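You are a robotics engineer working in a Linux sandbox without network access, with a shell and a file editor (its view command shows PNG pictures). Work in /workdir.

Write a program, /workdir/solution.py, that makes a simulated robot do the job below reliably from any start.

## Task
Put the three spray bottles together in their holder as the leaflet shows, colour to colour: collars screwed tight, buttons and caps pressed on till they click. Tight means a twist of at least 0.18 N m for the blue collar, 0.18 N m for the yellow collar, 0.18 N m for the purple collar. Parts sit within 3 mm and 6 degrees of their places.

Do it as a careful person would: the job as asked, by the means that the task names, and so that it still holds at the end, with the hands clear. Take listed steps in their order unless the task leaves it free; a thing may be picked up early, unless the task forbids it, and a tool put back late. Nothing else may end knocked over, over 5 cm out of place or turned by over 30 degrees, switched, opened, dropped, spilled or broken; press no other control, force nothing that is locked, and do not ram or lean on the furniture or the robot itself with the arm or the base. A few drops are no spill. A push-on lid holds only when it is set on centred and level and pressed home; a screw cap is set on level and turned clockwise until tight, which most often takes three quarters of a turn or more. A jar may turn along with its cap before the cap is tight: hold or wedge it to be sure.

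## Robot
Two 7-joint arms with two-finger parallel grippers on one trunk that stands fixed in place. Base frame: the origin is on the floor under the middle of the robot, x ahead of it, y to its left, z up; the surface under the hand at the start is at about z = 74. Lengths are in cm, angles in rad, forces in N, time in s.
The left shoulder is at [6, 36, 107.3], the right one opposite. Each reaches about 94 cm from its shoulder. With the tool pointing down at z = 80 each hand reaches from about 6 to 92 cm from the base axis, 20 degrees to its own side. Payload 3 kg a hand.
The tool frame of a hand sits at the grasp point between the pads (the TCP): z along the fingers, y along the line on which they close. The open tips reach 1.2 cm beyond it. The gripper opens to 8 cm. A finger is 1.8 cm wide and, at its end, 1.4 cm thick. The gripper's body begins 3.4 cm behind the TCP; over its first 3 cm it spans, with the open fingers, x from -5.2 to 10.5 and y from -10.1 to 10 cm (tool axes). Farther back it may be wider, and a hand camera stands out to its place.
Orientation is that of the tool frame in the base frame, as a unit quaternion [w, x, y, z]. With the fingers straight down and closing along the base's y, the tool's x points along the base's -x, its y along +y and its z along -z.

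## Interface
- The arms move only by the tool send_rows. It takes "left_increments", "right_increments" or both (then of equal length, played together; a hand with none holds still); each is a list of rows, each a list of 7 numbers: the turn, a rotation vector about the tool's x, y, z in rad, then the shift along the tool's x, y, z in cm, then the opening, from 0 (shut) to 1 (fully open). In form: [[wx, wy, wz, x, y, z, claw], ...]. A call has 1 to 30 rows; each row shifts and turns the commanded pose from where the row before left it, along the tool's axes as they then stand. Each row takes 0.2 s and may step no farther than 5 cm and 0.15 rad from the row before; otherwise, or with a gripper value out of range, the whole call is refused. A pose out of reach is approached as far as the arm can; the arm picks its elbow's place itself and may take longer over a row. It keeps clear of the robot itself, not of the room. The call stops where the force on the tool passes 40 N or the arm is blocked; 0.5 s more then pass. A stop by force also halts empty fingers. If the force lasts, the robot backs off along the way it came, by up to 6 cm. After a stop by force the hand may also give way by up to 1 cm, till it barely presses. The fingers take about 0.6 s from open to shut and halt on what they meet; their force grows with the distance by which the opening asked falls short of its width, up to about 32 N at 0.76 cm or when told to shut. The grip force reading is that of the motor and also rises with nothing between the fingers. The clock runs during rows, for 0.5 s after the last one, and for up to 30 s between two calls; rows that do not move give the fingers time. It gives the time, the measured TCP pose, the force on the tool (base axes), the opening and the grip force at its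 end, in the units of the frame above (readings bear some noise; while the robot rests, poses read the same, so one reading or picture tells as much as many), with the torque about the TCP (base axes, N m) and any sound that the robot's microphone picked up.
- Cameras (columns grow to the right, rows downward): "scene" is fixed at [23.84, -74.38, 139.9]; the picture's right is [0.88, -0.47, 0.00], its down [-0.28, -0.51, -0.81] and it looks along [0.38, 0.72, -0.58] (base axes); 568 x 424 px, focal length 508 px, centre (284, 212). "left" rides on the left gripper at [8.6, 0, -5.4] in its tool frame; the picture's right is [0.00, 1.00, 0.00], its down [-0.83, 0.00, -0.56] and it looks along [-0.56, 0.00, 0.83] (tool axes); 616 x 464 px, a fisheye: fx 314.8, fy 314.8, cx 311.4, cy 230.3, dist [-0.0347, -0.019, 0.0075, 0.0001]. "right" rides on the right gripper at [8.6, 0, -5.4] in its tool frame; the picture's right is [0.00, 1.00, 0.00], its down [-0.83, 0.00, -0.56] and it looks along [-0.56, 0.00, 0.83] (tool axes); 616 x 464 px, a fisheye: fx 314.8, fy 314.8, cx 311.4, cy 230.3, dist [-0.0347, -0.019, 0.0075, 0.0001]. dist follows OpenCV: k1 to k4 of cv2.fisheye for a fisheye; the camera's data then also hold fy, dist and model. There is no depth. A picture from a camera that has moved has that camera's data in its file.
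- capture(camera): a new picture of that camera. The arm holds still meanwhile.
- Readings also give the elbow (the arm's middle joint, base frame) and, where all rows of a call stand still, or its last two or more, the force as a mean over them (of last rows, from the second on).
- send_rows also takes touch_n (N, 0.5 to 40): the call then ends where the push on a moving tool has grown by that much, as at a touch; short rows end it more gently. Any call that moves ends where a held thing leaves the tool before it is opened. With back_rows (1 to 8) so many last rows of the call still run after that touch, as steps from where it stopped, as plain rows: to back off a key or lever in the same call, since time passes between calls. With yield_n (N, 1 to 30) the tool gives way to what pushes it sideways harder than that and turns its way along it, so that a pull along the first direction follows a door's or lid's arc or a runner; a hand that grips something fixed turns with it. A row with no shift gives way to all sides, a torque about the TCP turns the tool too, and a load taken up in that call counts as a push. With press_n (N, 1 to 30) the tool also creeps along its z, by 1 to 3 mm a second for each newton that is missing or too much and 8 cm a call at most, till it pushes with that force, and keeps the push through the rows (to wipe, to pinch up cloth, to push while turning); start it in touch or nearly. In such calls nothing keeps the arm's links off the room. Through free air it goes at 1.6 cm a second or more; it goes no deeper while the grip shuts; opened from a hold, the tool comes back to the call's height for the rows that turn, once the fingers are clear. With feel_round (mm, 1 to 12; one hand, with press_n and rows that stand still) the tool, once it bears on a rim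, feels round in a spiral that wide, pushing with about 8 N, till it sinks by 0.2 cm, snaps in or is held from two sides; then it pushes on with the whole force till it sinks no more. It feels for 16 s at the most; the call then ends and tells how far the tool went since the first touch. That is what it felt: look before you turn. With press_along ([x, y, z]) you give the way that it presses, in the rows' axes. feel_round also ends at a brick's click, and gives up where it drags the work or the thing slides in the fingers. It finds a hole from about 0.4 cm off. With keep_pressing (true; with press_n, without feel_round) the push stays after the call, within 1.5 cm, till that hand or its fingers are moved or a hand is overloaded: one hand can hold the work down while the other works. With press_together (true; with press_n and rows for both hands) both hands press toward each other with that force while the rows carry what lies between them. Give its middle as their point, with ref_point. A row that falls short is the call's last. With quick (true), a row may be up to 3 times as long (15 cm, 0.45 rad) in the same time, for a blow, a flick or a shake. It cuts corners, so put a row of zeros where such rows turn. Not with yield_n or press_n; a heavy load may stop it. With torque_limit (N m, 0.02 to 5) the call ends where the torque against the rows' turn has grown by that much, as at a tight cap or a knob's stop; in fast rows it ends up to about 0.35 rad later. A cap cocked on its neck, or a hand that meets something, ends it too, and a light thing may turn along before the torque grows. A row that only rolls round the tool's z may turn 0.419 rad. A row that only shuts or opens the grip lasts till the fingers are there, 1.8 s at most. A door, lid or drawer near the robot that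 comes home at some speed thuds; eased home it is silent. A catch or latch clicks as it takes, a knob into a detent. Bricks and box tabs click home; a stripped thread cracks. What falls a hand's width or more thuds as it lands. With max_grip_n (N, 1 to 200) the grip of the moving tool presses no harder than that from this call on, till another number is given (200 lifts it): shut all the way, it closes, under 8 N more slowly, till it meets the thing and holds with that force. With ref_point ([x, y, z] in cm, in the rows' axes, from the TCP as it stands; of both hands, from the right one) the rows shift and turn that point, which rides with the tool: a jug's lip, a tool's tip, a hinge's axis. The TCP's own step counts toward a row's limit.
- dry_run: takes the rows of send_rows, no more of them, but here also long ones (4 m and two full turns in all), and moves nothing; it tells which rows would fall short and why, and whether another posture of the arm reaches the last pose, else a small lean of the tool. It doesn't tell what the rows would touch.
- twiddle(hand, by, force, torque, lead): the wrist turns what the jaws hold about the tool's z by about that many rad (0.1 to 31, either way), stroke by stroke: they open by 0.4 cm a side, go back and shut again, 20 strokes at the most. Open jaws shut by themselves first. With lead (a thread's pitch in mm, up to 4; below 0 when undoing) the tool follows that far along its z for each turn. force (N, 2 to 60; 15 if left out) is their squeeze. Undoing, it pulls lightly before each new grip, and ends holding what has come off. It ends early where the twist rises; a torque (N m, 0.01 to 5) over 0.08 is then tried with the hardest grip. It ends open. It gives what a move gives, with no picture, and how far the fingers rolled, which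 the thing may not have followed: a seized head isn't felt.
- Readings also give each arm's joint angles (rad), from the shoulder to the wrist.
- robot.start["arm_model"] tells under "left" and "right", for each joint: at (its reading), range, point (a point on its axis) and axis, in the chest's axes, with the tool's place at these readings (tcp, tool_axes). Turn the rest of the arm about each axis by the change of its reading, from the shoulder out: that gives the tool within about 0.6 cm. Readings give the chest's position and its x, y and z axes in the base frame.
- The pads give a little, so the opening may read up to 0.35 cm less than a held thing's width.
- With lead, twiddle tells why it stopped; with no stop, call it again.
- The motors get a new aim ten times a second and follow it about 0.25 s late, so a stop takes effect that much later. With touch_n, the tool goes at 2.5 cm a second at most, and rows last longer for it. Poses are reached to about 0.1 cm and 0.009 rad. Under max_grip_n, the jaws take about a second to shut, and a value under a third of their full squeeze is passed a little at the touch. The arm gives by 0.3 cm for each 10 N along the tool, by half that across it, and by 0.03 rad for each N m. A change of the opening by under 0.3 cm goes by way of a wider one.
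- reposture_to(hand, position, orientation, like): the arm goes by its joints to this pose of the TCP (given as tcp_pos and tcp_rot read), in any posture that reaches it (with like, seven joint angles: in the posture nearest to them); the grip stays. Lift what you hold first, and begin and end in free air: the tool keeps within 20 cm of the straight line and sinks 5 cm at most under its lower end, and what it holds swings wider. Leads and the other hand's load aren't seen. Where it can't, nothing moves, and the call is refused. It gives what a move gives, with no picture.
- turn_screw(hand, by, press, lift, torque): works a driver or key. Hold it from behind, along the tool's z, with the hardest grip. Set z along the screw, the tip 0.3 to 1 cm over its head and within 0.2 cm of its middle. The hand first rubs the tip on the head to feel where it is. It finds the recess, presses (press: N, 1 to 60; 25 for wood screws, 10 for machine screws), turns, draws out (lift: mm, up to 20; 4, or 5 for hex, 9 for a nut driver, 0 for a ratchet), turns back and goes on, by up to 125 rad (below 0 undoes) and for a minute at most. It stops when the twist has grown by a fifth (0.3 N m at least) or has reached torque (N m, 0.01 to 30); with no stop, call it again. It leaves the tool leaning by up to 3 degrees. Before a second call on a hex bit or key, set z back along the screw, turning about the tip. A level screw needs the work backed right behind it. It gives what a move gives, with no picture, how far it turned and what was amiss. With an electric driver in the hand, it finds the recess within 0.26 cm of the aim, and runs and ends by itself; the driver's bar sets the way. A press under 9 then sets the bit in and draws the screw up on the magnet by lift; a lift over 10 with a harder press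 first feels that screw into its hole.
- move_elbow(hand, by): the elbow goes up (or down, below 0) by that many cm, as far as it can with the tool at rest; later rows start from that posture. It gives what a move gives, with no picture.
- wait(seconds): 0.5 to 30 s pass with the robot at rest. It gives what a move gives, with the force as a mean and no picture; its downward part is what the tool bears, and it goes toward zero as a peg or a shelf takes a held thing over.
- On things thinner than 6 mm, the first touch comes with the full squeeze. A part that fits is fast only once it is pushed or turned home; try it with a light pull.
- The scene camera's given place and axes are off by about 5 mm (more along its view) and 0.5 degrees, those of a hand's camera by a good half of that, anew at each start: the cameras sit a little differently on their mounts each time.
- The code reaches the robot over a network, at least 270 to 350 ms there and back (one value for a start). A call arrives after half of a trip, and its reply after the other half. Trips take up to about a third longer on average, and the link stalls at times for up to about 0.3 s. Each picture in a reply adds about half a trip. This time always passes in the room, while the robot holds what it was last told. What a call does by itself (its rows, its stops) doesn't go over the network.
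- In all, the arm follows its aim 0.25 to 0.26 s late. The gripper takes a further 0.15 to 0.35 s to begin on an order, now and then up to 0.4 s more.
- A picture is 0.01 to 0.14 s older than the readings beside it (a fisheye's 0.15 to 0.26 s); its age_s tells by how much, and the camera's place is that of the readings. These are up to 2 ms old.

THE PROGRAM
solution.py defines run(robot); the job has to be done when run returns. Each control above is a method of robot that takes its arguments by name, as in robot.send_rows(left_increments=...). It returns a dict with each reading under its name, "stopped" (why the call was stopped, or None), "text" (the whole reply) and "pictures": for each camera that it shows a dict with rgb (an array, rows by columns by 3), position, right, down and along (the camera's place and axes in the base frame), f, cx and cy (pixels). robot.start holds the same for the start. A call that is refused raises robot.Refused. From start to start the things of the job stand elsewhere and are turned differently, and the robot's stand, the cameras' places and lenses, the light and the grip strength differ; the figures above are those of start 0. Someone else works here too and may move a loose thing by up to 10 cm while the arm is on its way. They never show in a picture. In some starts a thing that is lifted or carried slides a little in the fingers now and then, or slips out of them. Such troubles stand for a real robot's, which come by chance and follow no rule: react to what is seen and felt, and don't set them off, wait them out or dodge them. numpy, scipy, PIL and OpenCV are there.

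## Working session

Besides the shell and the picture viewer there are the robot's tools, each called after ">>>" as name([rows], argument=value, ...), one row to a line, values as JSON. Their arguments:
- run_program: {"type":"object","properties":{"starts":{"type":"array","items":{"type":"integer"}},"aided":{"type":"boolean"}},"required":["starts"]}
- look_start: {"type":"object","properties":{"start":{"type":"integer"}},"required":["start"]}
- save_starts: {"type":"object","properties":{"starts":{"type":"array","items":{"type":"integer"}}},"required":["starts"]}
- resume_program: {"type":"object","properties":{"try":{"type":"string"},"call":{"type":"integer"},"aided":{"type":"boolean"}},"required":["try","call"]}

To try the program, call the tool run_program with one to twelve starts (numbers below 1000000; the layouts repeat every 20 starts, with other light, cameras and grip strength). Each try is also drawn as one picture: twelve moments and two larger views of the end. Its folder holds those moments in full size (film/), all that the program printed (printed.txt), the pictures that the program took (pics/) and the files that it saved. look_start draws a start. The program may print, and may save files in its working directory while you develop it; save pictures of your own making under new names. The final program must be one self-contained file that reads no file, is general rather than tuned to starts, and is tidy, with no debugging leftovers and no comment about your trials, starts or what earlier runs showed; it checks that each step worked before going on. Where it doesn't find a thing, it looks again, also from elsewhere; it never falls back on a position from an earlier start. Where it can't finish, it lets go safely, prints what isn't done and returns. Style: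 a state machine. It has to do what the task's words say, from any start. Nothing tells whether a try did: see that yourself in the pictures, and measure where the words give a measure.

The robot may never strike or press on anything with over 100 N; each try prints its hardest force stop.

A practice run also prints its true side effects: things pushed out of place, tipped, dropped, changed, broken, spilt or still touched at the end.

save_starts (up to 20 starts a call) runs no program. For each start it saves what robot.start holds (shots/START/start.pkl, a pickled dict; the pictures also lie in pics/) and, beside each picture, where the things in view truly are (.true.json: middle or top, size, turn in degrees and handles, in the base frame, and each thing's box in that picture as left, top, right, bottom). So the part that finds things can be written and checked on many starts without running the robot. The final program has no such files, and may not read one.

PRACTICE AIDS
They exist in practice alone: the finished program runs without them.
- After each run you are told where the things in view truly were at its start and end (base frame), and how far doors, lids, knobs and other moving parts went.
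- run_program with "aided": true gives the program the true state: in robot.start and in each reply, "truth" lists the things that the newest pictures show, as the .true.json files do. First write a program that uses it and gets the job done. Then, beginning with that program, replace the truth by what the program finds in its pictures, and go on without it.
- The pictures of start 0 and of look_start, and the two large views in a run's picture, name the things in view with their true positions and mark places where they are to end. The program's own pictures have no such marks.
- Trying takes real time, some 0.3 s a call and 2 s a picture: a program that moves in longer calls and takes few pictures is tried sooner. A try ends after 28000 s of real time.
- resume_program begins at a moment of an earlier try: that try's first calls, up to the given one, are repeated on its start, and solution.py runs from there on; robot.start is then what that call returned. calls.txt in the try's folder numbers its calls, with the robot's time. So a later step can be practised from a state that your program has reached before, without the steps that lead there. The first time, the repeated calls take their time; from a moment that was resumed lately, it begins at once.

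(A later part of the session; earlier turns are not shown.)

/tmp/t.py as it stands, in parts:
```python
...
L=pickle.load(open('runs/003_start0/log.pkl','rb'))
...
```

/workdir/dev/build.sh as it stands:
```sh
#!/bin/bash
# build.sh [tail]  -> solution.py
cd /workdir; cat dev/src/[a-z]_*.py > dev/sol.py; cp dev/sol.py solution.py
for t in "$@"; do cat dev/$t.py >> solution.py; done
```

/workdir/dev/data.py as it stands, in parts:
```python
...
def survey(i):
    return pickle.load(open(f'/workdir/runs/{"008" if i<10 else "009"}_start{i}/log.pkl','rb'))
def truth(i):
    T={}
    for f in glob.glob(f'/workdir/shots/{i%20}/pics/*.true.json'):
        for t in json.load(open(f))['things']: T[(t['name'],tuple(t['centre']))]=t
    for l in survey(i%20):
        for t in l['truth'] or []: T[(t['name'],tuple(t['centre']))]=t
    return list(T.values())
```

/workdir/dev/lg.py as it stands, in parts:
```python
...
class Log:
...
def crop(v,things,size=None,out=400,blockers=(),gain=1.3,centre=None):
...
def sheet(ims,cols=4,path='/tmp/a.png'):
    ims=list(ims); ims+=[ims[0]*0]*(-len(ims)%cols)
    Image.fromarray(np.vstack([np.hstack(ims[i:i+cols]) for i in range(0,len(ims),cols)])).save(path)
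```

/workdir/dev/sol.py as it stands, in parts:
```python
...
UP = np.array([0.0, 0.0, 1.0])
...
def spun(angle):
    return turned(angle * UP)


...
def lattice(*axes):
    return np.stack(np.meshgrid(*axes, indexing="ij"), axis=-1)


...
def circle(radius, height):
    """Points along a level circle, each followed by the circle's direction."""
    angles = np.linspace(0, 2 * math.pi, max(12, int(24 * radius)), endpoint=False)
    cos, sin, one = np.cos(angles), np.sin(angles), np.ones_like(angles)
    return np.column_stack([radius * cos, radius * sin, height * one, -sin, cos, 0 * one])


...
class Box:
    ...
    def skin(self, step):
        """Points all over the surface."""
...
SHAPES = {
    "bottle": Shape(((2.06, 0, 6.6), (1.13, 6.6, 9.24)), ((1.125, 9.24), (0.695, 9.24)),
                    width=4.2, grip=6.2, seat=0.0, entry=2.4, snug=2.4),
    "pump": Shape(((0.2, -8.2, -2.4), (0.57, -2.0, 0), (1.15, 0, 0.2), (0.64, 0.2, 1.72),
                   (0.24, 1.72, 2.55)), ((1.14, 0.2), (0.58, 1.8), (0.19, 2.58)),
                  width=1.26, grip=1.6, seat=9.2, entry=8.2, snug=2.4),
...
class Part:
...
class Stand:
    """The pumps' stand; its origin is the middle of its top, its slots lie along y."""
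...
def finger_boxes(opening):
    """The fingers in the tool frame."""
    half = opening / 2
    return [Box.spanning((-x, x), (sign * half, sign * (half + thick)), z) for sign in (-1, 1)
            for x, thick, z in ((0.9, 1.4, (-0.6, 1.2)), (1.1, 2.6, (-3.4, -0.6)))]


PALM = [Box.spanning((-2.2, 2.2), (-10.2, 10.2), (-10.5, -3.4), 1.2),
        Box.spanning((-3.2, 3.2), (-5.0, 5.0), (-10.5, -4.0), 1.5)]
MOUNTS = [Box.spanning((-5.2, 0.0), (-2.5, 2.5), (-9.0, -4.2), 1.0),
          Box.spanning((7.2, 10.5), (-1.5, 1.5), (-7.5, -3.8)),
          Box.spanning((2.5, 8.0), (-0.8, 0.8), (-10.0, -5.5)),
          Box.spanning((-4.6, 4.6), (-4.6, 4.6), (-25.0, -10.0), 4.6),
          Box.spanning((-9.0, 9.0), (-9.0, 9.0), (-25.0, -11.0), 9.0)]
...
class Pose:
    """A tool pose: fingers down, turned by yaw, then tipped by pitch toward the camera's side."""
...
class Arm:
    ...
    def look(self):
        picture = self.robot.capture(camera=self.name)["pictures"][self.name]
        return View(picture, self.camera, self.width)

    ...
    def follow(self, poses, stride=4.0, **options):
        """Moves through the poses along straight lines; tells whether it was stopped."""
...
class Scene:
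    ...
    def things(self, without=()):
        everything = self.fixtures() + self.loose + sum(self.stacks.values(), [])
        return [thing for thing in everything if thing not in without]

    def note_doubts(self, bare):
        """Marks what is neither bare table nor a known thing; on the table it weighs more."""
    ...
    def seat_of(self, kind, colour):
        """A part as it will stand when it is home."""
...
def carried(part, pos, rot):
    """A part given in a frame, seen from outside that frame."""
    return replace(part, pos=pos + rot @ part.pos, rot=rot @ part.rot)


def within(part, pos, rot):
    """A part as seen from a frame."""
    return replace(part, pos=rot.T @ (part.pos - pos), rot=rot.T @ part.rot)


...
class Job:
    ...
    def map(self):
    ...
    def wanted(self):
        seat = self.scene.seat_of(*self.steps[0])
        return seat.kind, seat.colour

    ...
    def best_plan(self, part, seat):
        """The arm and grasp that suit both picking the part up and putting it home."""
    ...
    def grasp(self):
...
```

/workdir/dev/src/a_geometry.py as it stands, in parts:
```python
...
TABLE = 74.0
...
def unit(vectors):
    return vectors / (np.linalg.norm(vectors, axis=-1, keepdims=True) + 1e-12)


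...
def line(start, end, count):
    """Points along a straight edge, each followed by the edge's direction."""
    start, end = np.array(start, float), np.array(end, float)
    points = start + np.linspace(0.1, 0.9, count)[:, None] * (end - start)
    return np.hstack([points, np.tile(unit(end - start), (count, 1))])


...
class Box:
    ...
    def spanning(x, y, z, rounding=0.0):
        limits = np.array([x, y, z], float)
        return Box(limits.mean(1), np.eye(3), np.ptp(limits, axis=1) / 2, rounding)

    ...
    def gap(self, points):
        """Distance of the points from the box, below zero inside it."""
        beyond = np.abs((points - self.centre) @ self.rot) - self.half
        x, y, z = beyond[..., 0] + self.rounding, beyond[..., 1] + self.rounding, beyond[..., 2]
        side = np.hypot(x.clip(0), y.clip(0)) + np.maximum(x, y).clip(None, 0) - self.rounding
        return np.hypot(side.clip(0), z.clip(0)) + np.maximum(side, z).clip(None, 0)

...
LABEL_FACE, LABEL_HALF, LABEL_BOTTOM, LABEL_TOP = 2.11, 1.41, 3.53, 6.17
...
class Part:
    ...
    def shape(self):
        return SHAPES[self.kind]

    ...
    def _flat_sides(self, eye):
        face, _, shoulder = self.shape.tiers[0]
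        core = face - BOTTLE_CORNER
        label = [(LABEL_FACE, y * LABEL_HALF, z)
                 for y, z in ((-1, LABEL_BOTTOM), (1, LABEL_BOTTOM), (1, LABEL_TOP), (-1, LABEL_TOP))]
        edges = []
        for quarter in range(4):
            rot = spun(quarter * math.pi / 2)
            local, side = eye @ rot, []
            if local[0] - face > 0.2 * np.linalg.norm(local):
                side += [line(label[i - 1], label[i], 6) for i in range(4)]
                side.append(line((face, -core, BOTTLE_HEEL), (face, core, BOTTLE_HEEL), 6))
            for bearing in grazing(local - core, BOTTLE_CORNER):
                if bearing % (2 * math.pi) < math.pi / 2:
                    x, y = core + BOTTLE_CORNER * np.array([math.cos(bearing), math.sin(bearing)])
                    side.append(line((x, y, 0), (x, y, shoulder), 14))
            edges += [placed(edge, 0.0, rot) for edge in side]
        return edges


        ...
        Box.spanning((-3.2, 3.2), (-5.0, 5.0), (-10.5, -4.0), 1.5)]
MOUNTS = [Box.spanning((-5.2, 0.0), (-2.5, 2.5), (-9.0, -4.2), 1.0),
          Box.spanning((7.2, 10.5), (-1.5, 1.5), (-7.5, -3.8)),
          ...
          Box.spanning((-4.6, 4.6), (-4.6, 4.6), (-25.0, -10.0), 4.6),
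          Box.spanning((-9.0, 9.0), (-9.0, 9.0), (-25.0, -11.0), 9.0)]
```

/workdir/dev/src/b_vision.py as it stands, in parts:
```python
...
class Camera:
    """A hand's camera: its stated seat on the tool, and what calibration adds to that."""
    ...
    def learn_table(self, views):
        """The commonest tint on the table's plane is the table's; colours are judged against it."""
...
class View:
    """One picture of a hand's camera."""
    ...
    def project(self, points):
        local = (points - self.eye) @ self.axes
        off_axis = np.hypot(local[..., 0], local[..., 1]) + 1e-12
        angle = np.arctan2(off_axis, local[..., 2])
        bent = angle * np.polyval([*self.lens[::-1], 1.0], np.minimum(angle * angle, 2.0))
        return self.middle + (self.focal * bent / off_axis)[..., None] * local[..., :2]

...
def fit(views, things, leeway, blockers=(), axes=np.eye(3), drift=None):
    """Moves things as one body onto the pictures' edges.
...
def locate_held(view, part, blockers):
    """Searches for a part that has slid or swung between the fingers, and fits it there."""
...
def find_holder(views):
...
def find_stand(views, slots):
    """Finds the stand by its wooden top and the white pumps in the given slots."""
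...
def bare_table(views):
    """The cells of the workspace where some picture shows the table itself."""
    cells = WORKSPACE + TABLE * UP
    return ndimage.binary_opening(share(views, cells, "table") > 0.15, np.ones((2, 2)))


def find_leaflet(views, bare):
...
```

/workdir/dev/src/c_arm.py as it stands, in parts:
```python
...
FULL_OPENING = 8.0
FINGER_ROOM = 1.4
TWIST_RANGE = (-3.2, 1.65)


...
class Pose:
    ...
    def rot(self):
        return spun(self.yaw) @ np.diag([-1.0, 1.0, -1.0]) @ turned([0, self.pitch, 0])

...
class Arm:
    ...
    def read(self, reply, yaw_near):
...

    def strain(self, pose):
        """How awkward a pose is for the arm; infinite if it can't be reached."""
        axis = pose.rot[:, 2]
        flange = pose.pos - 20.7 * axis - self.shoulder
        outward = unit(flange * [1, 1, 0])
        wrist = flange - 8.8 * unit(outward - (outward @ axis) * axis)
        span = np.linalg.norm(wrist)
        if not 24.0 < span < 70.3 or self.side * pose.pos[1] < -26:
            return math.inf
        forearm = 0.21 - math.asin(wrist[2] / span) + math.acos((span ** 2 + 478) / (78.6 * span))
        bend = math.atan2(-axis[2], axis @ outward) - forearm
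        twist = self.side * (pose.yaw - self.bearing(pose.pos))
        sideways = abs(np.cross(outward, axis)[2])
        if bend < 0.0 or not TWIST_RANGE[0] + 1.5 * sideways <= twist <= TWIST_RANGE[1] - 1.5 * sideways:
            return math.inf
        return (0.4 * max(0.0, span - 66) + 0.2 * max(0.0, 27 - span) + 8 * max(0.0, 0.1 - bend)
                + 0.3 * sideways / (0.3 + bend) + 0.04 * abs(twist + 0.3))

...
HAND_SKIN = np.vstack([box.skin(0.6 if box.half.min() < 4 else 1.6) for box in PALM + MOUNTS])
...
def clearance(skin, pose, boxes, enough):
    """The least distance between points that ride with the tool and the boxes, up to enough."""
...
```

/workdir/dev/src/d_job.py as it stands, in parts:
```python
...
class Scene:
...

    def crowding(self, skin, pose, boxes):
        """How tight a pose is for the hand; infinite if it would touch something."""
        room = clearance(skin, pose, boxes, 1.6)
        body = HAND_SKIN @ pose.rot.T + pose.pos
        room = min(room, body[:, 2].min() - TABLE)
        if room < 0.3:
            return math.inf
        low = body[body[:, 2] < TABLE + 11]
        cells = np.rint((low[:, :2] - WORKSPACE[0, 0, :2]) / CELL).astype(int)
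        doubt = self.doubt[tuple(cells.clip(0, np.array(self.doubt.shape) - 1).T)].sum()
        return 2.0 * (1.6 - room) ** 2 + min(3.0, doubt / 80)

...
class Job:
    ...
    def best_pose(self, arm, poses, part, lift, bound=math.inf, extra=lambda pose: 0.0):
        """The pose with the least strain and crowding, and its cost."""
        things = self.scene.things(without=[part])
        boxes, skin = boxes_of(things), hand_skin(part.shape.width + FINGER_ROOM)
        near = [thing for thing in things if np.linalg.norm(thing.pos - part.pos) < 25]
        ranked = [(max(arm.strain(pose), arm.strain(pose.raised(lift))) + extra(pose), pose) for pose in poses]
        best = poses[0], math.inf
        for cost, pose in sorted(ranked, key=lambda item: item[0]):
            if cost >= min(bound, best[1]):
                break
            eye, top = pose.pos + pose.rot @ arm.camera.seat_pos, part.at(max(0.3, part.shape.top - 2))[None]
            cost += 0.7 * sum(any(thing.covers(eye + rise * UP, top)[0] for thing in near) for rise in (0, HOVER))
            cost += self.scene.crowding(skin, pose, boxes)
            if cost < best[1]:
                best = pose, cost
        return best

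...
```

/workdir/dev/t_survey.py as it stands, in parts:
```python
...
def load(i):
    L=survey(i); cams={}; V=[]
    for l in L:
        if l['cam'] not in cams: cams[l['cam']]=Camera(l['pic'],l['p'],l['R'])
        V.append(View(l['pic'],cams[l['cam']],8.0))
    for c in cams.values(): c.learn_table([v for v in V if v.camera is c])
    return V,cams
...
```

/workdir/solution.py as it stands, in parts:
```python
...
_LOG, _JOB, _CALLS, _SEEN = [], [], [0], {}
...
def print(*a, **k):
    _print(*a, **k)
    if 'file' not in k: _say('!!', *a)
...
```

View /tmp/a.png

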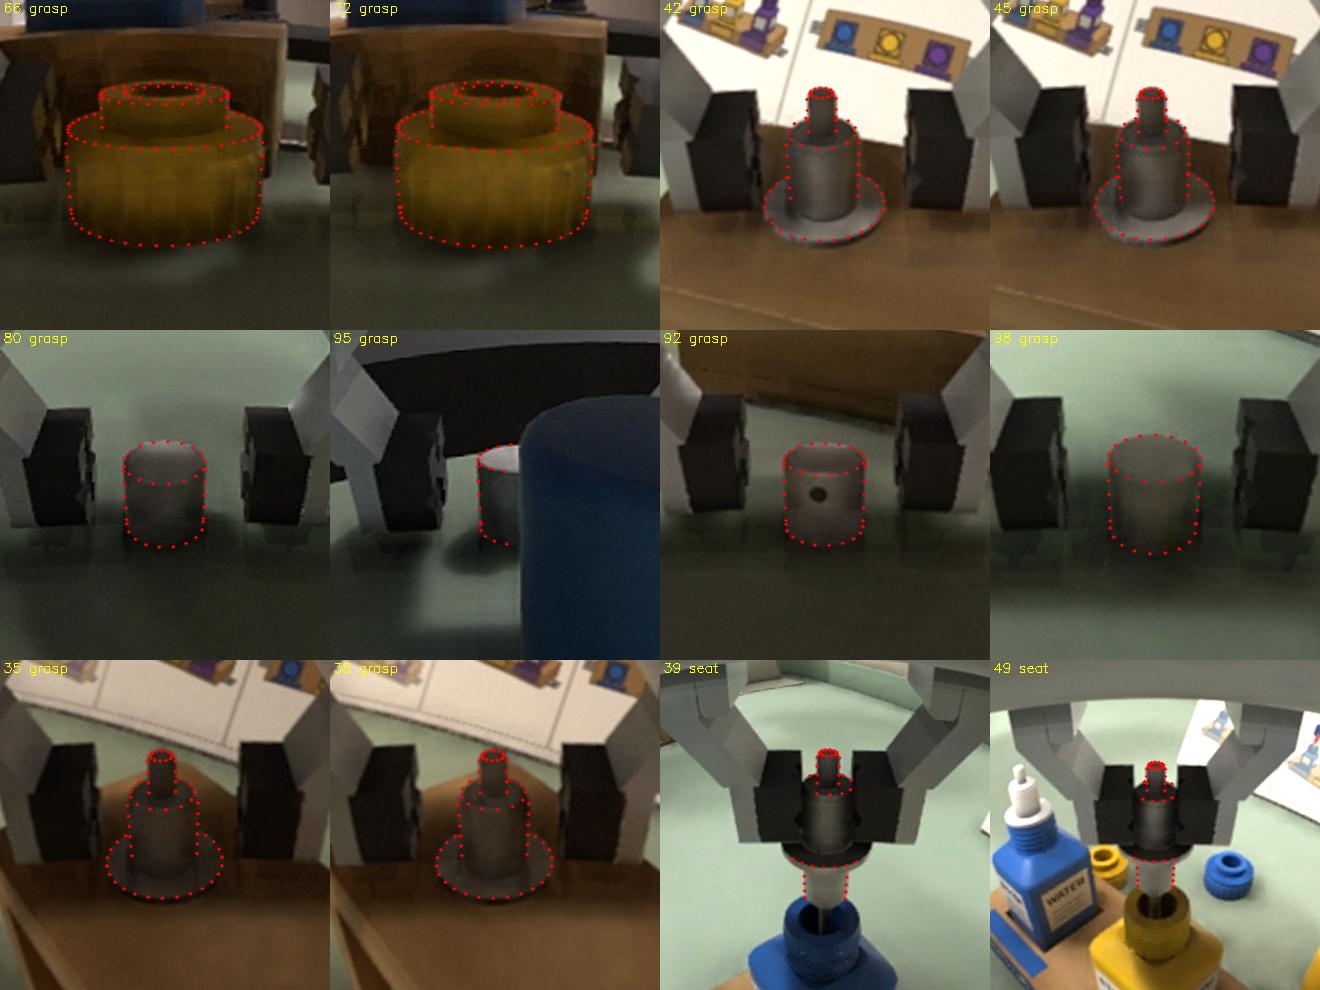

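```bash
cd /workdir; c() { sed -n "$2" runs/017_start$1/trace.txt | sed -e "s/ q35=[^ ]*//; s/ mz=[^ ]*//; s/  */ /g" | cut -c1-170; echo; }; c 1 '146,158p'; c 2 '862,876p'; c 5 '144,154p;172,190p'; tail -12 runs/017_start4/trace.txt | cut -c1-170; grep -h "cost inf" runs/017_*/trace.txt | sort | uniq -c
```

```text
 r87 t=185.9 n=4 p=[49.3 19.42 92.98] y=1.94 pt=0.00 w=4.17 f=[ 0. -0.5 0. ]
 r88 t=189.7 n=14 p=[ 43.59 -15.65 84.72] y=1.57 pt=-0.00 w=4.17 f=[0.5 0.8 0.5]
SEAT [('bottle', 'purple')] cpu 29
 look #31 call 89 TRUE [43.6, -15.6, 83.1] foot 78.5 yaw -179.0 tilt 0 DIN [-0.02 -0.03 0.06]
 sight_held [ 43.58 -15.39 78.22] tilt 0.014 sup 0.81 inhand [-0.27 0.03 6.5 ] ref [-0.27 0.03 6.5 ]
 sight_target [ 43.78 -15.49 74.8 ] sup 0.94 err [ 0.2 -0.1 -3.42]
 r90 t=192.1 n=1 p=[ 43.8 -15.71 84.01] y=1.55 pt=-0.01 w=4.17 f=[ 0.5 -0.6 -0.5] touch_n=4
 look #32 call 91 TRUE [43.8, -15.6, 82.4] foot 77.8 yaw 180.0 tilt 1 DIN [ 0.31 -0.06 -0.34] SLIP
 sight_held [ 43.73 -15.3 77.45] tilt 0.003 sup 0.79 inhand [-0.26 0.04 6.5 ] ref [-0.27 0.03 6.5 ]
 sight_target [ 43.74 -15.47 74.8 ] sup 0.95 err [ 0.01 -0.17 -2.65]
 r92 t=193.6 n=1 p=[ 43.82 -15.87 83.94] y=1.55 pt=-0.02 w=4.17 f=[ 0.5 -0.4 0. ] touch_n=4
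 r93 t=195.6 n=13 p=[ 43.83 -15.81 83.05] y=1.55 pt=-0.02 w=4.17 f=[0. 0.8 0.3] touch_n=3 TOUCH
 r94 t=196.6 n=1 p=[ 43.85 -15.79 83.34] y=1.55 pt=-0.01 w=4.17 f=[ 0.5 0.4 -1.1]

 l451 t=1051.5 n=1 p=[ 37.27 -16.59 76.83] y=-0.00 pt=-0.35 w=4.49 f=[-1.2 -0.2 0.6] touch_n=4
 l452 t=1053.1 n=2 p=[ 37.3 -16.56 76.82] y=0.01 pt=-0.35 w=3.06 f=[-1.3 0.9 0.4] max_grip_n=200
 look #145 call 453 TRUE [37.0, -16.6, 75.9] foot 74.0 yaw -148.0 tilt 0
CARRY [('cap', 'blue')] cpu 125
 l454 t=1055.5 n=5 p=[ 37.26 -16.8 93.72] y=0.00 pt=-0.35 w=3.08 f=[ 1. -0.3 -1.2]
 l455 t=1057.6 n=6 p=[43.68 1.52 91.57] y=-0.20 pt=-0.35 w=3.06 f=[ 0.8 -0.1 0.5]
SEAT [('cap', 'blue')] cpu 125
 look #146 call 456 TRUE [43.4, 1.6, 90.6] foot 88.8 yaw -160.0 tilt 0 DIN [ 0.48 0.04 -0.22] SLIP
 sight_held [43.34 1.56 88.81] tilt 0.015 sup 0.95 inhand [ 1.26 -0.01 2.49] ref [ 1.26 -0.01 2.49]
 sight_target [43.84 1.42 84.5 ] sup 0.88 err [ 0.5 -0.14 -4.31]
 l457 t=1061.0 n=5 p=[44.21 1.39 88.13] y=-0.20 pt=-0.36 w=3.06 f=[ 0.1 0.3 -0.3] touch_n=4
 look #147 call 458 TRUE [43.9, 1.5, 87.2] foot 85.3 yaw -160.0 tilt 1 DIN [-0.01 0.03 -0.04]
 sight_held [43.88 1.47 85.36] tilt 0.003 sup 0.85 inhand [ 1.27 -0.02 2.49] ref [ 1.26 -0.01 2.49]
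 sight_target [43.84 1.46 84.5 ] sup 0.87 err [-0.04 -0.01 -0.86]
 l459 t=1063.2 n=6 p=[44.2 1.41 87.89] y=-0.20 pt=-0.36 w=3.07 f=[-0.7 0.1 1.3] touch_n=8 TOUCH

 look #30 call 86 TRUE [52.2, 17.5, 78.6] foot 74.0 yaw -138.0 tilt 0
CARRY [('bottle', 'purple')] cpu 29
 r87 t=198.1 n=4 p=[52.1 17.52 92.9 ] y=0.71 pt=-0.00 w=4.16 f=[ 0.3 -0.1 -0.6]
 r88 t=201.7 n=14 p=[ 48.63 -20.42 85.12] y=1.57 pt=0.01 w=4.14 f=[ 0.6 -0.1 -0.8]
SEAT [('bottle', 'purple')] cpu 29
 look #31 call 89 TRUE [48.7, -20.4, 83.0] foot 78.4 yaw -90.0 tilt 0 DIN [-0.02 -0.07 0.43] SLIP
 sight_held [ 48.58 -20.42 78.44] tilt 0.004 sup 0.63 inhand [0.05 0.02 6.65] ref [0.05 0.02 6.65]
 sight_target [ 48.8 -20.43 74.8 ] sup 0.82 err [ 0.22 -0. -3.64]
 r90 t=204.0 n=2 p=[ 48.99 -20.39 84.03] y=1.57 pt=0.01 w=4.14 f=[-0.3 0. -0.8] touch_n=4
 look #32 call 91 TRUE [49.0, -20.5, 82.0] foot 77.3 yaw -90.0 tilt 0 DIN [-0.02 -0.08 0.02]
 sight_held [ 48.92 -20.51 77.4 ] tilt 0.003 sup 0.68 inhand [0.05 0.01 6.64] ref [0.05 0.02 6.65]
 look #34 call 101 TRUE [51.2, -40.9, 80.9] foot 75.5 yaw -56.0 tilt 0
 sight pump [ 51.21 -40.84 83.7 ] score 0.72
 resight 0.04992816444003692 [ 51.21 -40.84 83.7 ] -0.00
GRASP [('pump', 'blue')] cpu 35
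 r102 t=247.9 n=7 p=[ 51.28 -40.81 85.55] y=0.20 pt=0.00 w=2.61 f=[-0.2 -0.2 -0.5] touch_n=4
 look #35 call 103 TRUE [51.2, -40.9, 80.9] foot 75.5 yaw -56.0 tilt 0
 sight pump [ 51.21 -40.89 83.7 ] score 0.65
 resight 0.04804936696251033 [ 51.21 -40.89 83.7 ] -0.00
 r104 t=249.6 n=1 p=[ 51.22 -40.92 85.21] y=0.20 pt=-0.00 w=2.61 f=[-0.7 0.1 0.7] touch_n=4
 r105 t=251.3 n=2 p=[ 51.23 -40.92 85.2 ] y=0.20 pt=-0.00 w=1.16 f=[-0.5 0.2 0.6] max_grip_n=200
 look #36 call 106 TRUE [51.2, -40.9, 80.9] foot 75.5 yaw -56.0 tilt 0
CARRY [('pump', 'blue')] cpu 35
!! carry: there is no room to put the pump home
RECOVER [('pump', 'blue')] cpu 36

   look #96 call 306 TRUE [53.8, -12.0, 86.6] foot 85.8 yaw 128.0 tilt 0
   l307 t=817.7 n=2 p=[ 36.15 -21.58 106.  ] y=-1.26 pt=0.29 w=7.98 f=[-0.4 -0.2 -0.2] mz=0.01 q35=0.5,-0.3
   l308 t=819.4 n=4 p=[ 36.12 -21.68 111.84] y=-1.26 pt=0.29 w=7.98 f=[-0.3 -0.3 -0.8] mz=-0.01 q35=0.5,-0.3
   l309 t=821.5 n=6 p=[ 35.68 -20.08  93.14] y=-1.29 pt=0.30 w=7.98 f=[-0.2 -0.5  0.1] mz=-0.05 q35=0.5,-0.3
   look #97 call 310 TRUE [36.5, -26.7, 74.7] foot 74.0 yaw -18.0 tilt 0
   l311 t=827.2 n=21 p=[ 37.55 -22.65  93.06] y=-3.69 pt=0.30 w=7.98 f=[-0.6  0.3 -0.4] mz=0.01 q35=0.8,-0.9
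   look #98 call 312 TRUE [36.5, -26.7, 74.7] foot 74.0 yaw -18.0 tilt 0
FINISH [('button', 'purple')] cpu 71
   l313 t=829.5 n=4 p=[ 37.59 -22.63 106.09] y=-3.69 pt=0.30 w=7.98 f=[ 0.3  0.7 -1. ] mz=-0.01 q35=1.0,-0.7
   l314 t=839.1 n=30 p=[ 42.17  43.38 106.02] y=-0.22 pt=0.01 w=7.98 f=[0.1 0.  0.7] mz=0.01 q35=-0.4,-0.3
   l315 t=840.6 n=3 p=[ 41.78  47.94 106.13] y=0.00 pt=0.00 w=7.98 f=[-0.2  0.2 -0.4] mz=-0.01 q35=-0.5,-0.3
!! not done: button of the purple bottle; cap of the blue bottle; cap of the yellow bottle; cap of the purple bottle
      1    best_plan blue cap [ 29.67 -30.91  74.  ] cost inf 
     12    best_plan button [ 38.39 -18.61  74.  ] cost inf 
      6    best_plan button [ 63.97 -32.33  74.  ] cost inf 
```

```bash
cd /workdir; cat > /tmp/t1.py <<'E'
import sys; sys.path.insert(0,'/workdir/dev')
from lg import *
ims=[]
for r,i in ((1,31),(5,31),(1,19),(2,146)):
    v=Log(f'017_start{r}')[i]
    h=carried(v.job['held'],v.tool_pos,v.tool_rot); bl=v.scene.things()
    a,s=fit([v],[h],(0.03, 0.03, 0.02, 0.004, 0.004, 0.01),bl,v.tool_rot); b,s2=locate_held(v,h,bl)
    print(r,i,s,s2,within(a[0],v.tool_pos,v.tool_rot).pos,within(b,v.tool_pos,v.tool_rot).pos,v.camera.correction*[1,1,1,100,100,100])
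    ims+=[crop(v,a,out=400,blockers=bl,size=130),crop(v,[b],out=400,blockers=bl,size=130)]
sheet(ims,4)
E
python3 /tmp/t1.py
```

```text
1 31 0.6379310344827587 0.7931034482758621 [-0.08  0.05  6.18] [-0.27  0.03  6.5 ] [ 0.06 -0.31 -0.73 -0.5   0.23  0.29]
5 31 0.5 0.6588235294117647 [0.02 0.03 6.27] [-0.4   0.01  6.77] [ 0.23  0.13 -0.34 -0.36 -0.12 -0.39]
1 19 0.8620689655172413 0.8032786885245902 [0.01 0.05 6.26] [-0.07  0.03  6.44] [ 0.04  0.04 -0.13 -0.66  0.11 -0.27]
2 146 0.5689655172413793 0.9322033898305084 [ 0.75 -0.02  2.74] [ 1.27 -0.01  2.49] [-0.16 -0.26 -0.28  0.49 -0.09  0.01]
```

View /tmp/a.png

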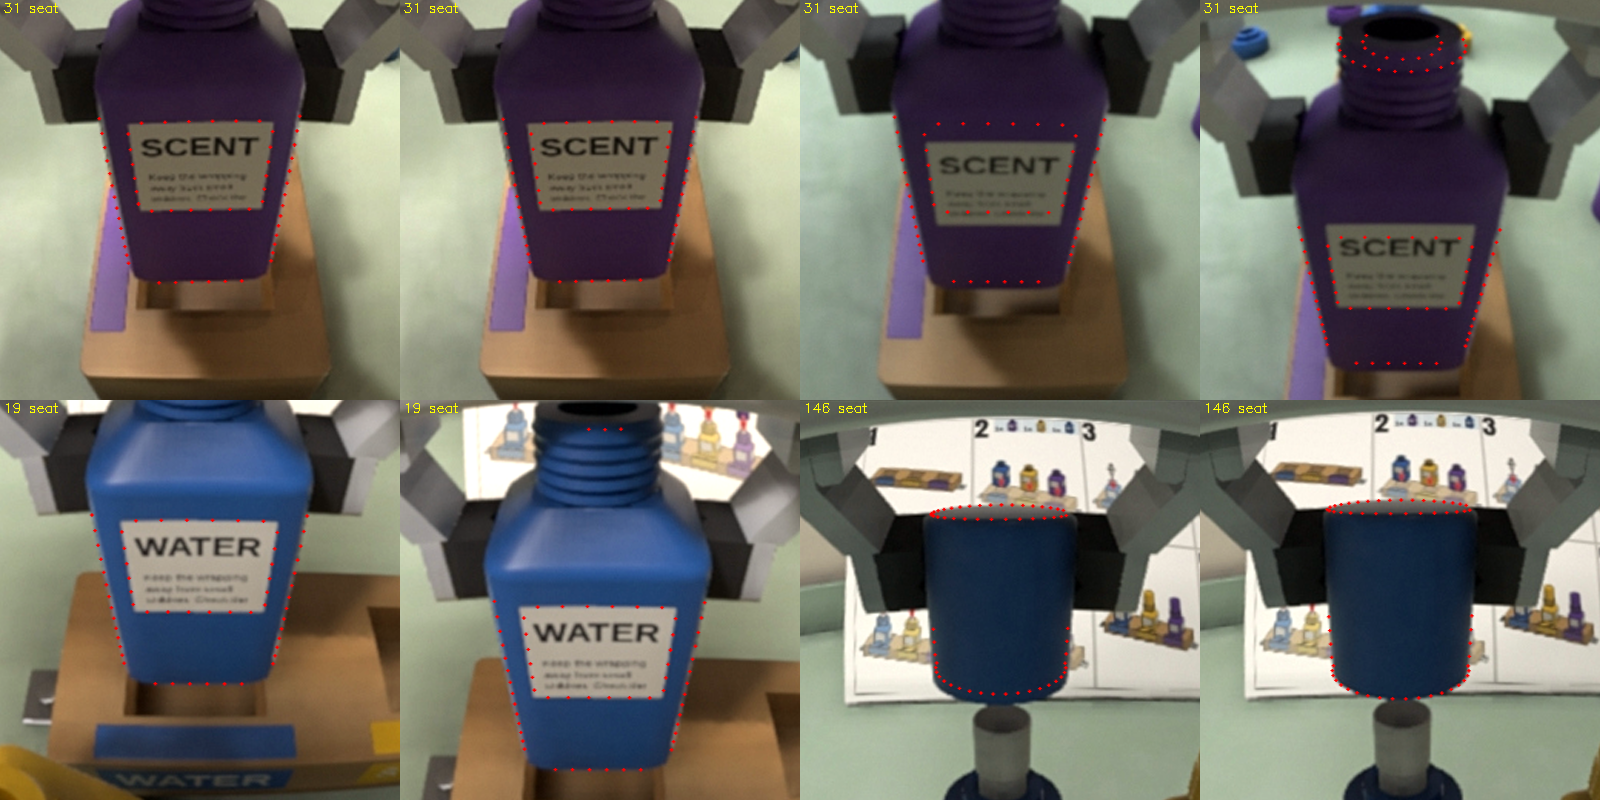

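```bash
cd /workdir; cat > dev/exp.py <<'E'
def run(robot):
    job = Job(robot); _JOB[:] = [job, 'map']; R, L = job.arms
    L.follow([Pose(np.array([45., 30, 108]), 0, 0)]); L.follow([Pose(np.array([45., 14, 112]), -math.pi / 2, -0.75)])
    out = []
    for yaw in (0.0, math.pi / 2, math.pi):
        R.follow([Pose(np.array([45., -18, 104]), yaw, 0)]); v = L.look(); out.append((R.pose.pos, R.rot, R.joints))
    _pickle.dump((_LOG, out), open('hand.pkl', 'wb')); _pickle.dump(_LOG, open('log.pkl', 'wb'))
E
dev/build.sh trace exp
```

```text
(no output)
```

>>> run_program(starts=[1], aided=true)

```text
start 1: the program ran to its end; ended at 17 s after 8 calls; force stops 0; side effects: none; picture: runs/018_start1/film.png
truly, at the start (base frame, cm): blue bottle middle [55.6, -8.8, 78.6], turned 0.0 degrees; spray pump middle [41.7, -34.7, 80.9], turned -72.0 degrees; yellow bottle middle [36.7, 4.8, 78.6], turned -111.0 degrees; spray pump middle [43.5, -39.9, 80.9], turned -72.0 degrees; purple bottle middle [49.2, 19.4, 78.6], turned -157.0 degrees; spray pump middle [45.2, -45.2, 80.9], turned -72.0 degrees; blue collar middle [56.2, 4.5, 75.1], turned 23.0 degrees; spray button middle [60.1, -35.5, 74.7], turned 35.0 degrees; blue cap middle [29.7, -31.0, 75.8], turned -148.0 degrees; yellow collar middle [37.5, 35.7, 75.1], turned -18.0 degrees; spray button middle [32.1, -24.8, 74.7], turned 11.0 degrees; yellow cap middle [31.4, -15.1, 75.8], turned -158.0 degrees; purple collar middle [41.0, 22.1, 75.1], turned 137.0 degrees; spray button middle [52.9, -23.5, 74.7], turned -12.0 degrees; purple cap middle [27.5, 1.0, 75.8], turned 120.0 degrees; spray leaflet middle [73.4, -10.6, 87.3], turned -86.0 degrees
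truly, at the end (base frame, cm): blue bottle middle [55.6, -8.8, 78.6], turned 0.0 degrees; spray pump middle [41.7, -34.7, 80.9], turned -72.0 degrees; yellow bottle middle [36.7, 4.8, 78.6], turned -111.0 degrees; spray pump middle [43.5, -39.9, 80.9], turned -72.0 degrees; purple bottle middle [49.2, 19.4, 78.6], turned -157.0 degrees; spray pump middle [45.2, -45.2, 80.9], turned -72.0 degrees; blue collar middle [56.2, 4.5, 75.1], turned 23.0 degrees; spray button middle [60.1, -35.5, 74.7], turned 35.0 degrees; blue cap middle [29.7, -31.0, 75.8], turned -148.0 degrees; yellow collar middle [37.5, 35.7, 75.1], turned -18.0 degrees; spray button middle [32.1, -24.8, 74.7], turned 11.0 degrees; yellow cap middle [31.4, -15.1, 75.8], turned -158.0 degrees; purple collar middle [41.0, 22.1, 75.1], turned 137.0 degrees; spray button middle [52.9, -23.5, 74.7], turned -12.0 degrees; purple cap middle [27.5, 1.0, 75.8], turned 120.0 degrees; pump stand middle [43.5, -39.9, 78.8], turned -72.0 degrees
```

```bash
cd /workdir; cat > /tmp/t1.py <<'E'
import sys; sys.path.insert(0,'/workdir/dev')
from lg import *
L=Log('018'); _,out=pickle.load(open('runs/018_start1/hand.pkl','rb')); ims=[]
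for i,(p,R,q) in enumerate(out):
    v=L[i]; v.camera.correction=np.array([0.04,0.04,-0.13,-0.0066,0.0011,-0.0027]); print(q)
    c=v.project(p+12*UP); size=170; o=560; s=o/(2*size); M=np.array([[s,0,-(c[0]-size)*s],[0,s,-(c[1]-size)*s]])
    im=cv2.warpAffine(np.clip(v.rgb*1.2,0,255).astype(np.uint8),M,(o,o),flags=cv2.INTER_CUBIC)
    for b in PALM+MOUNTS+finger_boxes(8):
        h=cv2.convexHull((np.c_[v.project(b.skin(0.5)@R.T+p),np.ones(len(b.skin(.5)))]@M.T).astype(np.int32)); cv2.polylines(im,[h],True,(255,0,0),1)
    for z in range(0,30,5):
        for x in range(-10,11,5): cv2.circle(im,tuple((M@np.r_[v.project(p+[x,0,z]),1]).astype(int).tolist()),2,(0,255,0),-1)
    ims.append(im[::-1,::-1])
sheet(ims,3)
E
python3 /tmp/t1.py
```

```text
[0.298, -0.319, 0.133, 2.489, 0.051, 0.969, 0.396]
[0.499, -0.321, -0.066, 2.508, -0.028, 0.956, -1.115]
[0.71, -0.332, -0.272, 2.496, -0.103, 0.967, -2.634]
```

View /tmp/a.png

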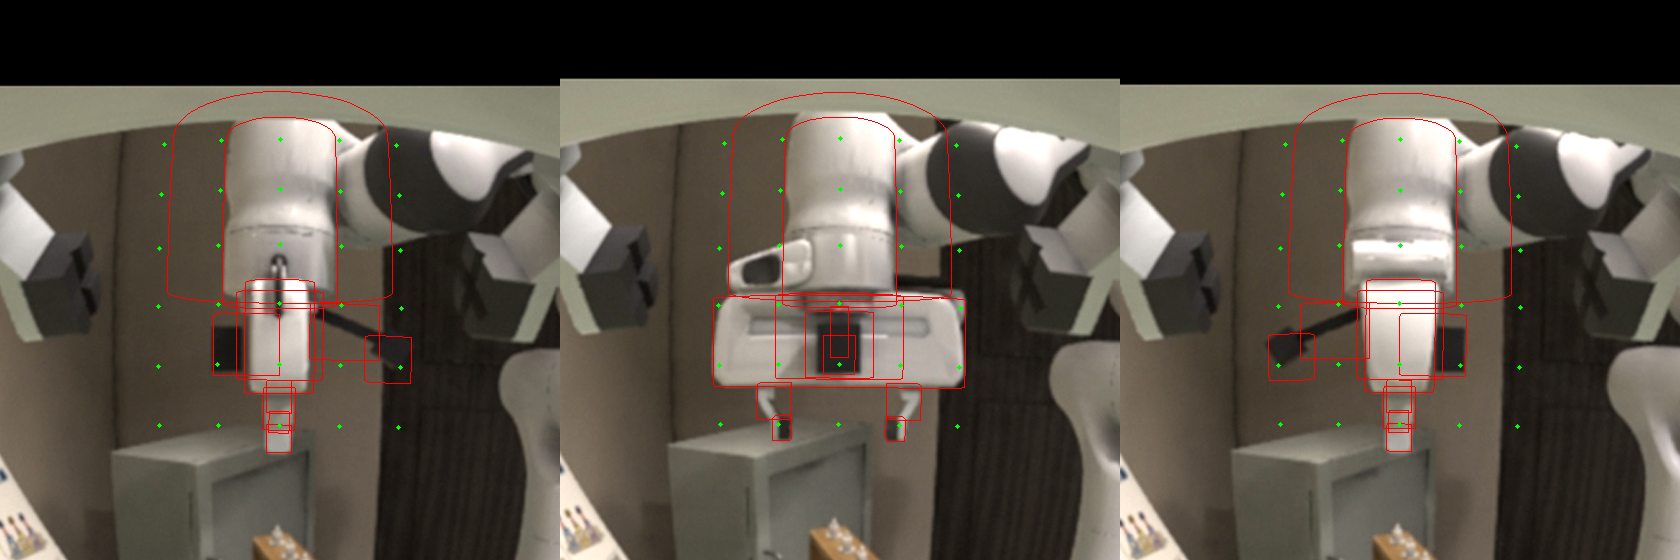

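```bash
cd /workdir; cat dev/data.py | head -40; python3 - <<'E'
def sub(path, old, new):
    s=open(path).read(); assert s.count(old)==1, old; open(path,'w').write(s.replace(old,new))
g='dev/src/a_geometry.py'; v='dev/src/b_vision.py'; j='dev/src/d_job.py'; a='dev/src/c_arm.py'
sub(g,'Box.spanning((-5.2, 0.0), (-2.5, 2.5), (-9.0, -4.2), 1.0),','Box.spanning((-5.2, 0.0), (-2.0, 2.0), (-8.5, -4.3)),')
sub(g,'Box.spanning((-9.0, 9.0), (-9.0, 9.0), (-25.0, -11.0), 9.0)]','Box.spanning((-4.2, 4.2), (-9.2, 9.2), (-15.5, -10.5), 1.0)]')
sub(g,'side.append(line((x, y, 0), (x, y, shoulder), 14))','side.append(line((x, y, 0), (x, y, LABEL_BOTTOM), 8))')
sub(g,'face, _, shoulder = self.shape.tiers[0]','face = self.shape.radius')
sub(a,'''    def strain(self, pose):
        """How awkward a pose is for the arm; infinite if it can't be reached."""
        axis = pose.rot[:, 2]
        flange = pose.pos - 20.7 * axis - self.shoulder
        outward = unit(flange * [1, 1, 0])
        wrist = flange - 8.8 * unit(outward - (outward @ axis) * axis)
        span = np.linalg.norm(wrist)
''','''    def wrist(self, pose):
        """The middle of the wrist joint."""
        axis = pose.rot[:, 2]
        flange = pose.pos - 20.7 * axis
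        outward = unit((flange - self.shoulder) * [1, 1, 0])
        return flange - 8.8 * unit(outward - (outward @ axis) * axis)

    def strain(self, pose):
        """How awkward a pose is for the arm; infinite if it can't be reached."""
        axis, wrist = pose.rot[:, 2], self.wrist(pose) - self.shoulder
        span, outward = np.linalg.norm(wrist), unit((pose.pos - 20.7 * axis - self.shoulder) * [1, 1, 0])
''')
sub(j,'''    def crowding(self, skin, pose, boxes):
        """How tight a pose is for the hand; infinite if it would touch something."""
        room = clearance(skin, pose, boxes, 1.6)
        body = HAND_SKIN @ pose.rot.T + pose.pos
        room = min(room, body[:, 2].min() - TABLE)
''','''    def crowding(self, skin, pose, wrist, boxes):
        """How tight a pose is for the hand; infinite if it would touch something."""
        body = HAND_SKIN @ pose.rot.T + pose.pos
        room = min(clearance(skin, pose, boxes, 1.6), body[:, 2].min() - TABLE)
        if wrist[2] < TABLE + 22:
            room = min(room, min(box.gap(wrist) for box in boxes) - WRIST_RADIUS)
''')
sub(j,'self.scene.crowding(skin, pose, boxes)','self.scene.crowding(skin, pose, arm.wrist(pose), boxes)')
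sub(a,'FINGER_ROOM = 1.4\n','FINGER_ROOM = 1.4\nWRIST_RADIUS = 7.0\n')
sub(j,'''        things = self.scene.things(without=[part])
        boxes, skin''','''        things = [thing for thing in self.scene.things()
                  if not isinstance(thing, Part) or np.linalg.norm((thing.pos - part.pos)[:2]) > 0.8]
        boxes, skin''')
E
dev/build.sh
```

```text
import pickle, json, glob, numpy as np
def survey(i):
    return pickle.load(open(f'/workdir/runs/{"008" if i<10 else "009"}_start{i}/log.pkl','rb'))
def truth(i):
    T={}
    for f in glob.glob(f'/workdir/shots/{i%20}/pics/*.true.json'):
        for t in json.load(open(f))['things']: T[(t['name'],tuple(t['centre']))]=t
    for l in survey(i%20):
        for t in l['truth'] or []: T[(t['name'],tuple(t['centre']))]=t
    return list(T.values())
```

```bash
cd /workdir; sed -n 1,25p dev/t_survey.py; cat > dev/scenes.py <<'E'
import sys; sys.path.insert(0,'/workdir/dev')
from lg import *
import data, os
def views(i):
    S=data.survey(i); cams={}; V=[]
    for l in S:
        if l['cam'] not in('left','right'): continue
        c=cams.setdefault(l['cam'],Camera(l['pic'],l['p'],l['R'])); V.append(View(l['pic'],c,8.0))
    for c in cams.values(): c.learn_table([v for v in V if v.camera is c])
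    return V
def scene(i):
    f=f'/tmp/scene{i}.pkl'
    if not os.path.exists(f):
        V=views(i); bare=bare_table(V); pickle.dump((find_holder(V),find_stand(V,Stand.SLOTS),find_leaflet(V,bare),bare),open(f,'wb'))
    sc=Scene(); sc.holder,sc.stand,sc.leaflet,bare=pickle.load(open(f,'rb'))
    for t in data.truth(i):
        n=t['name'].split(); 
        if n[-1] in SHAPES and len(n)==2:
            sc.loose.append(Part(n[1],'white' if n[0]=='spray' else n[0],np.r_[t['centre'][:2],83.7 if n[1]=='pump' else 74],spun(math.radians(t['yaw']))))
    sc.note_doubts(bare); return sc
def job(sc):
    class R: start=pickle.load(open('/workdir/shots/0/start.pkl','rb'))
    j=Job(R()); j.scene=sc; return j
if __name__=='__main__':
    import time
    for i in map(int,sys.argv[1:]):
        j=job(scene(i)); out=[]; t0=time.time()
        while j.steps:
            k,c=j.steps[0]; seat=j.scene.seat_of(k,c); parts=[p for p in j.scene.loose if (p.kind,p.colour)==j.wanted()]
            if not parts: out.append(f'NO {k}'); j.steps.pop(0); continue
            pl,p=min(((j.best_plan(p,seat),p) for p in parts),key=lambda x:x[0].cost)
            if pl.cost>3: out.append(f'{p} {p.pos[:2].round()} {pl.cost:.1f}'+(f' {pl.arm.name[0]} {pl.grasp.pitch}' if pl.arm else ''))
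            j.arm=pl.arm; j.scene.loose.remove(p); j.scene.stacks[c].append(seat); j.steps.pop(0)
        print(i,f'{time.time()-t0:.0f}s','; '.join(out),flush=True)
E
python3 dev/scenes.py 0 1 2 3 4 5 6 7 8 9 > /tmp/o1 2>&1 & python3 dev/scenes.py 10 11 12 13 14 15 16 17 18 19 > /tmp/o2 2>&1; wait; cat /tmp/o1 /tmp/o2 | sed 's/  */ /g'
```

```text
import sys,time; sys.path.insert(0,'/workdir/dev')
from sol import *; from data import *
np.set_printoptions(precision=2,suppress=True,linewidth=200)
def load(i):
    L=survey(i); cams={}; V=[]
    for l in L:
        if l['cam'] not in cams: cams[l['cam']]=Camera(l['pic'],l['p'],l['R'])
        V.append(View(l['pic'],cams[l['cam']],8.0))
    for c in cams.values(): c.learn_table([v for v in V if v.camera is c])
    return V,cams
if __name__=='__main__':
  for i in (map(int,sys.argv[1:]) if len(sys.argv)>1 else range(20)):
    t=time.time(); V,cams=load(i); T=truth(i)
    h=find_holder(V); s=f'{i} holder {h.pos[:2]} {heading(h.rot):.2f}'
    for c in cams.values():
        h,sup=calibrate(c,[v for v in V if v.camera is c],h); s+=f' {h.pos[:2]} {c.correction[:3]} {sup:.2f}'
    st=find_stand(V,Stand.SLOTS); ts=[t for t in T if t['name']=='pump stand'][0]
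    bare=bare_table(V); lf=find_leaflet(V,bare)
    print(s,'stand',st and (st.pos[:2]-ts['centre'][:2],round(np.degrees(heading(st.rot))-90-ts['yaw'])),'leaf',lf and (lf.pos[:2],round(np.degrees(heading(lf.rot)))))
    B=[b for b in (h,st,lf) if b]; s='   '
    for kind in('bottle','collar','cap','button'):
        for col in COLOURS if kind!='button' else('white',):
            F=find_parts(V,kind,col,B); tt=np.array([t['centre'][:2] for t in T if t['name']==(f'{col} {kind}' if col!='white' else 'spray button')])
            e=[np.linalg.norm(tt-p.pos[:2],axis=1).min() for p,_ in F]
            good=[sc for (p,sc),x in zip(F,e) if x<.7]; bad=[sc for (p,sc),x in zip(F,e) if x>=.7]
0 28s button [ 64. -32.] inf
1 13s blue cap [ 30. -31.] 4.5 r 0.5
2 16s pump [ 50. -36.] 3.2 r 0.0
3 20s button [ 25. -53.] 4.0 r 0.35; button [ 54. -49.] 8.4 r 0.8
4 13s pump [ 70. -43.] 3.2 r 0.0
5 10s 
6 33s button [ 48. -13.] 3.1 l -0.35; button [ 59. -10.] inf
7 27s button [ 38. -19.] inf; button [ 68. -48.] inf
8 14s 
9 10s pump [ 55. -29.] 3.2 r 0.0
10 22s pump [ 58. -38.] 3.2 r 0.0; blue cap [44. -2.] inf
11 32s button [54. -5.] inf
12 18s pump [ 54. -30.] 3.2 r 0.0; blue collar [54. -4.] 3.5 r -0.35
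13 15s yellow bottle [82. 16.] 3.1 l 0.0; pump [ 68. -33.] 3.2 r 0.0
14 13s 
15 17s button [53. 0.] 4.4 r 0.2
16 33s button [38. 14.] 4.2 r -0.35; button [39. -5.] inf
17 19s pump [ 70. -31.] 3.2 r 0.0; blue collar [65. -6.] 3.3 r -0.2; yellow collar [53. -2.] inf
18 15s pump [ 54. -29.] 3.2 r 0.0
19 39s pump [ 58. -27.] 3.2 r 0.0; button [50. -9.] inf; yellow cap [38. 5.] 4.5 r -0.35
```

```bash
cd /workdir; cat > /tmp/t1.py <<'E'
import sys; sys.path.insert(0,'/workdir/dev')
from lg import *
print([np.round(j['range'],2).tolist() for j in (lambda m: m['joints'] if 'joints' in m else m)(pickle.load(open('shots/0/start.pkl','rb'))['arm_model']['right'])])
L=Log('018'); _,out=pickle.load(open('runs/018_start1/hand.pkl','rb')); ims=[]
for i in (0,2):
    p,R,q=out[i]; v=L[i]; v.camera.correction=np.array([0.04,0.04,-0.13,-0.0066,0.0011,-0.0027])
    G=lattice(np.arange(-7,12,.025),[0.],np.arange(-12,2,.025))[:,0].transpose(1,0,2)
    im=cv2.remap(np.clip(v.rgb*1.8,0,255).astype(np.uint8),v.project(G@R.T+p).astype(np.float32),None,cv2.INTER_CUBIC)
    for x in range(-7,12):
        for z in range(-12,2): cv2.circle(im,((x+7)*40,(z+12)*40),3 if x%5==0 and z%5==0 else 1,(0,255,0),-1)
    ims.append(im)
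sheet(ims,2)
E
python3 /tmp/t1.py
```

```text
Traceback (most recent call last):
  File "/tmp/t1.py", line 3, in <module>
    print([np.round(j['range'],2).tolist() for j in (lambda m: m['joints'] if 'joints' in m else m)(pickle.load(open('shots/0/start.pkl','rb'))['arm_model']['right'])])
                    ~^^^^^^^^^
TypeError: string indices must be integers, not 'str'
```

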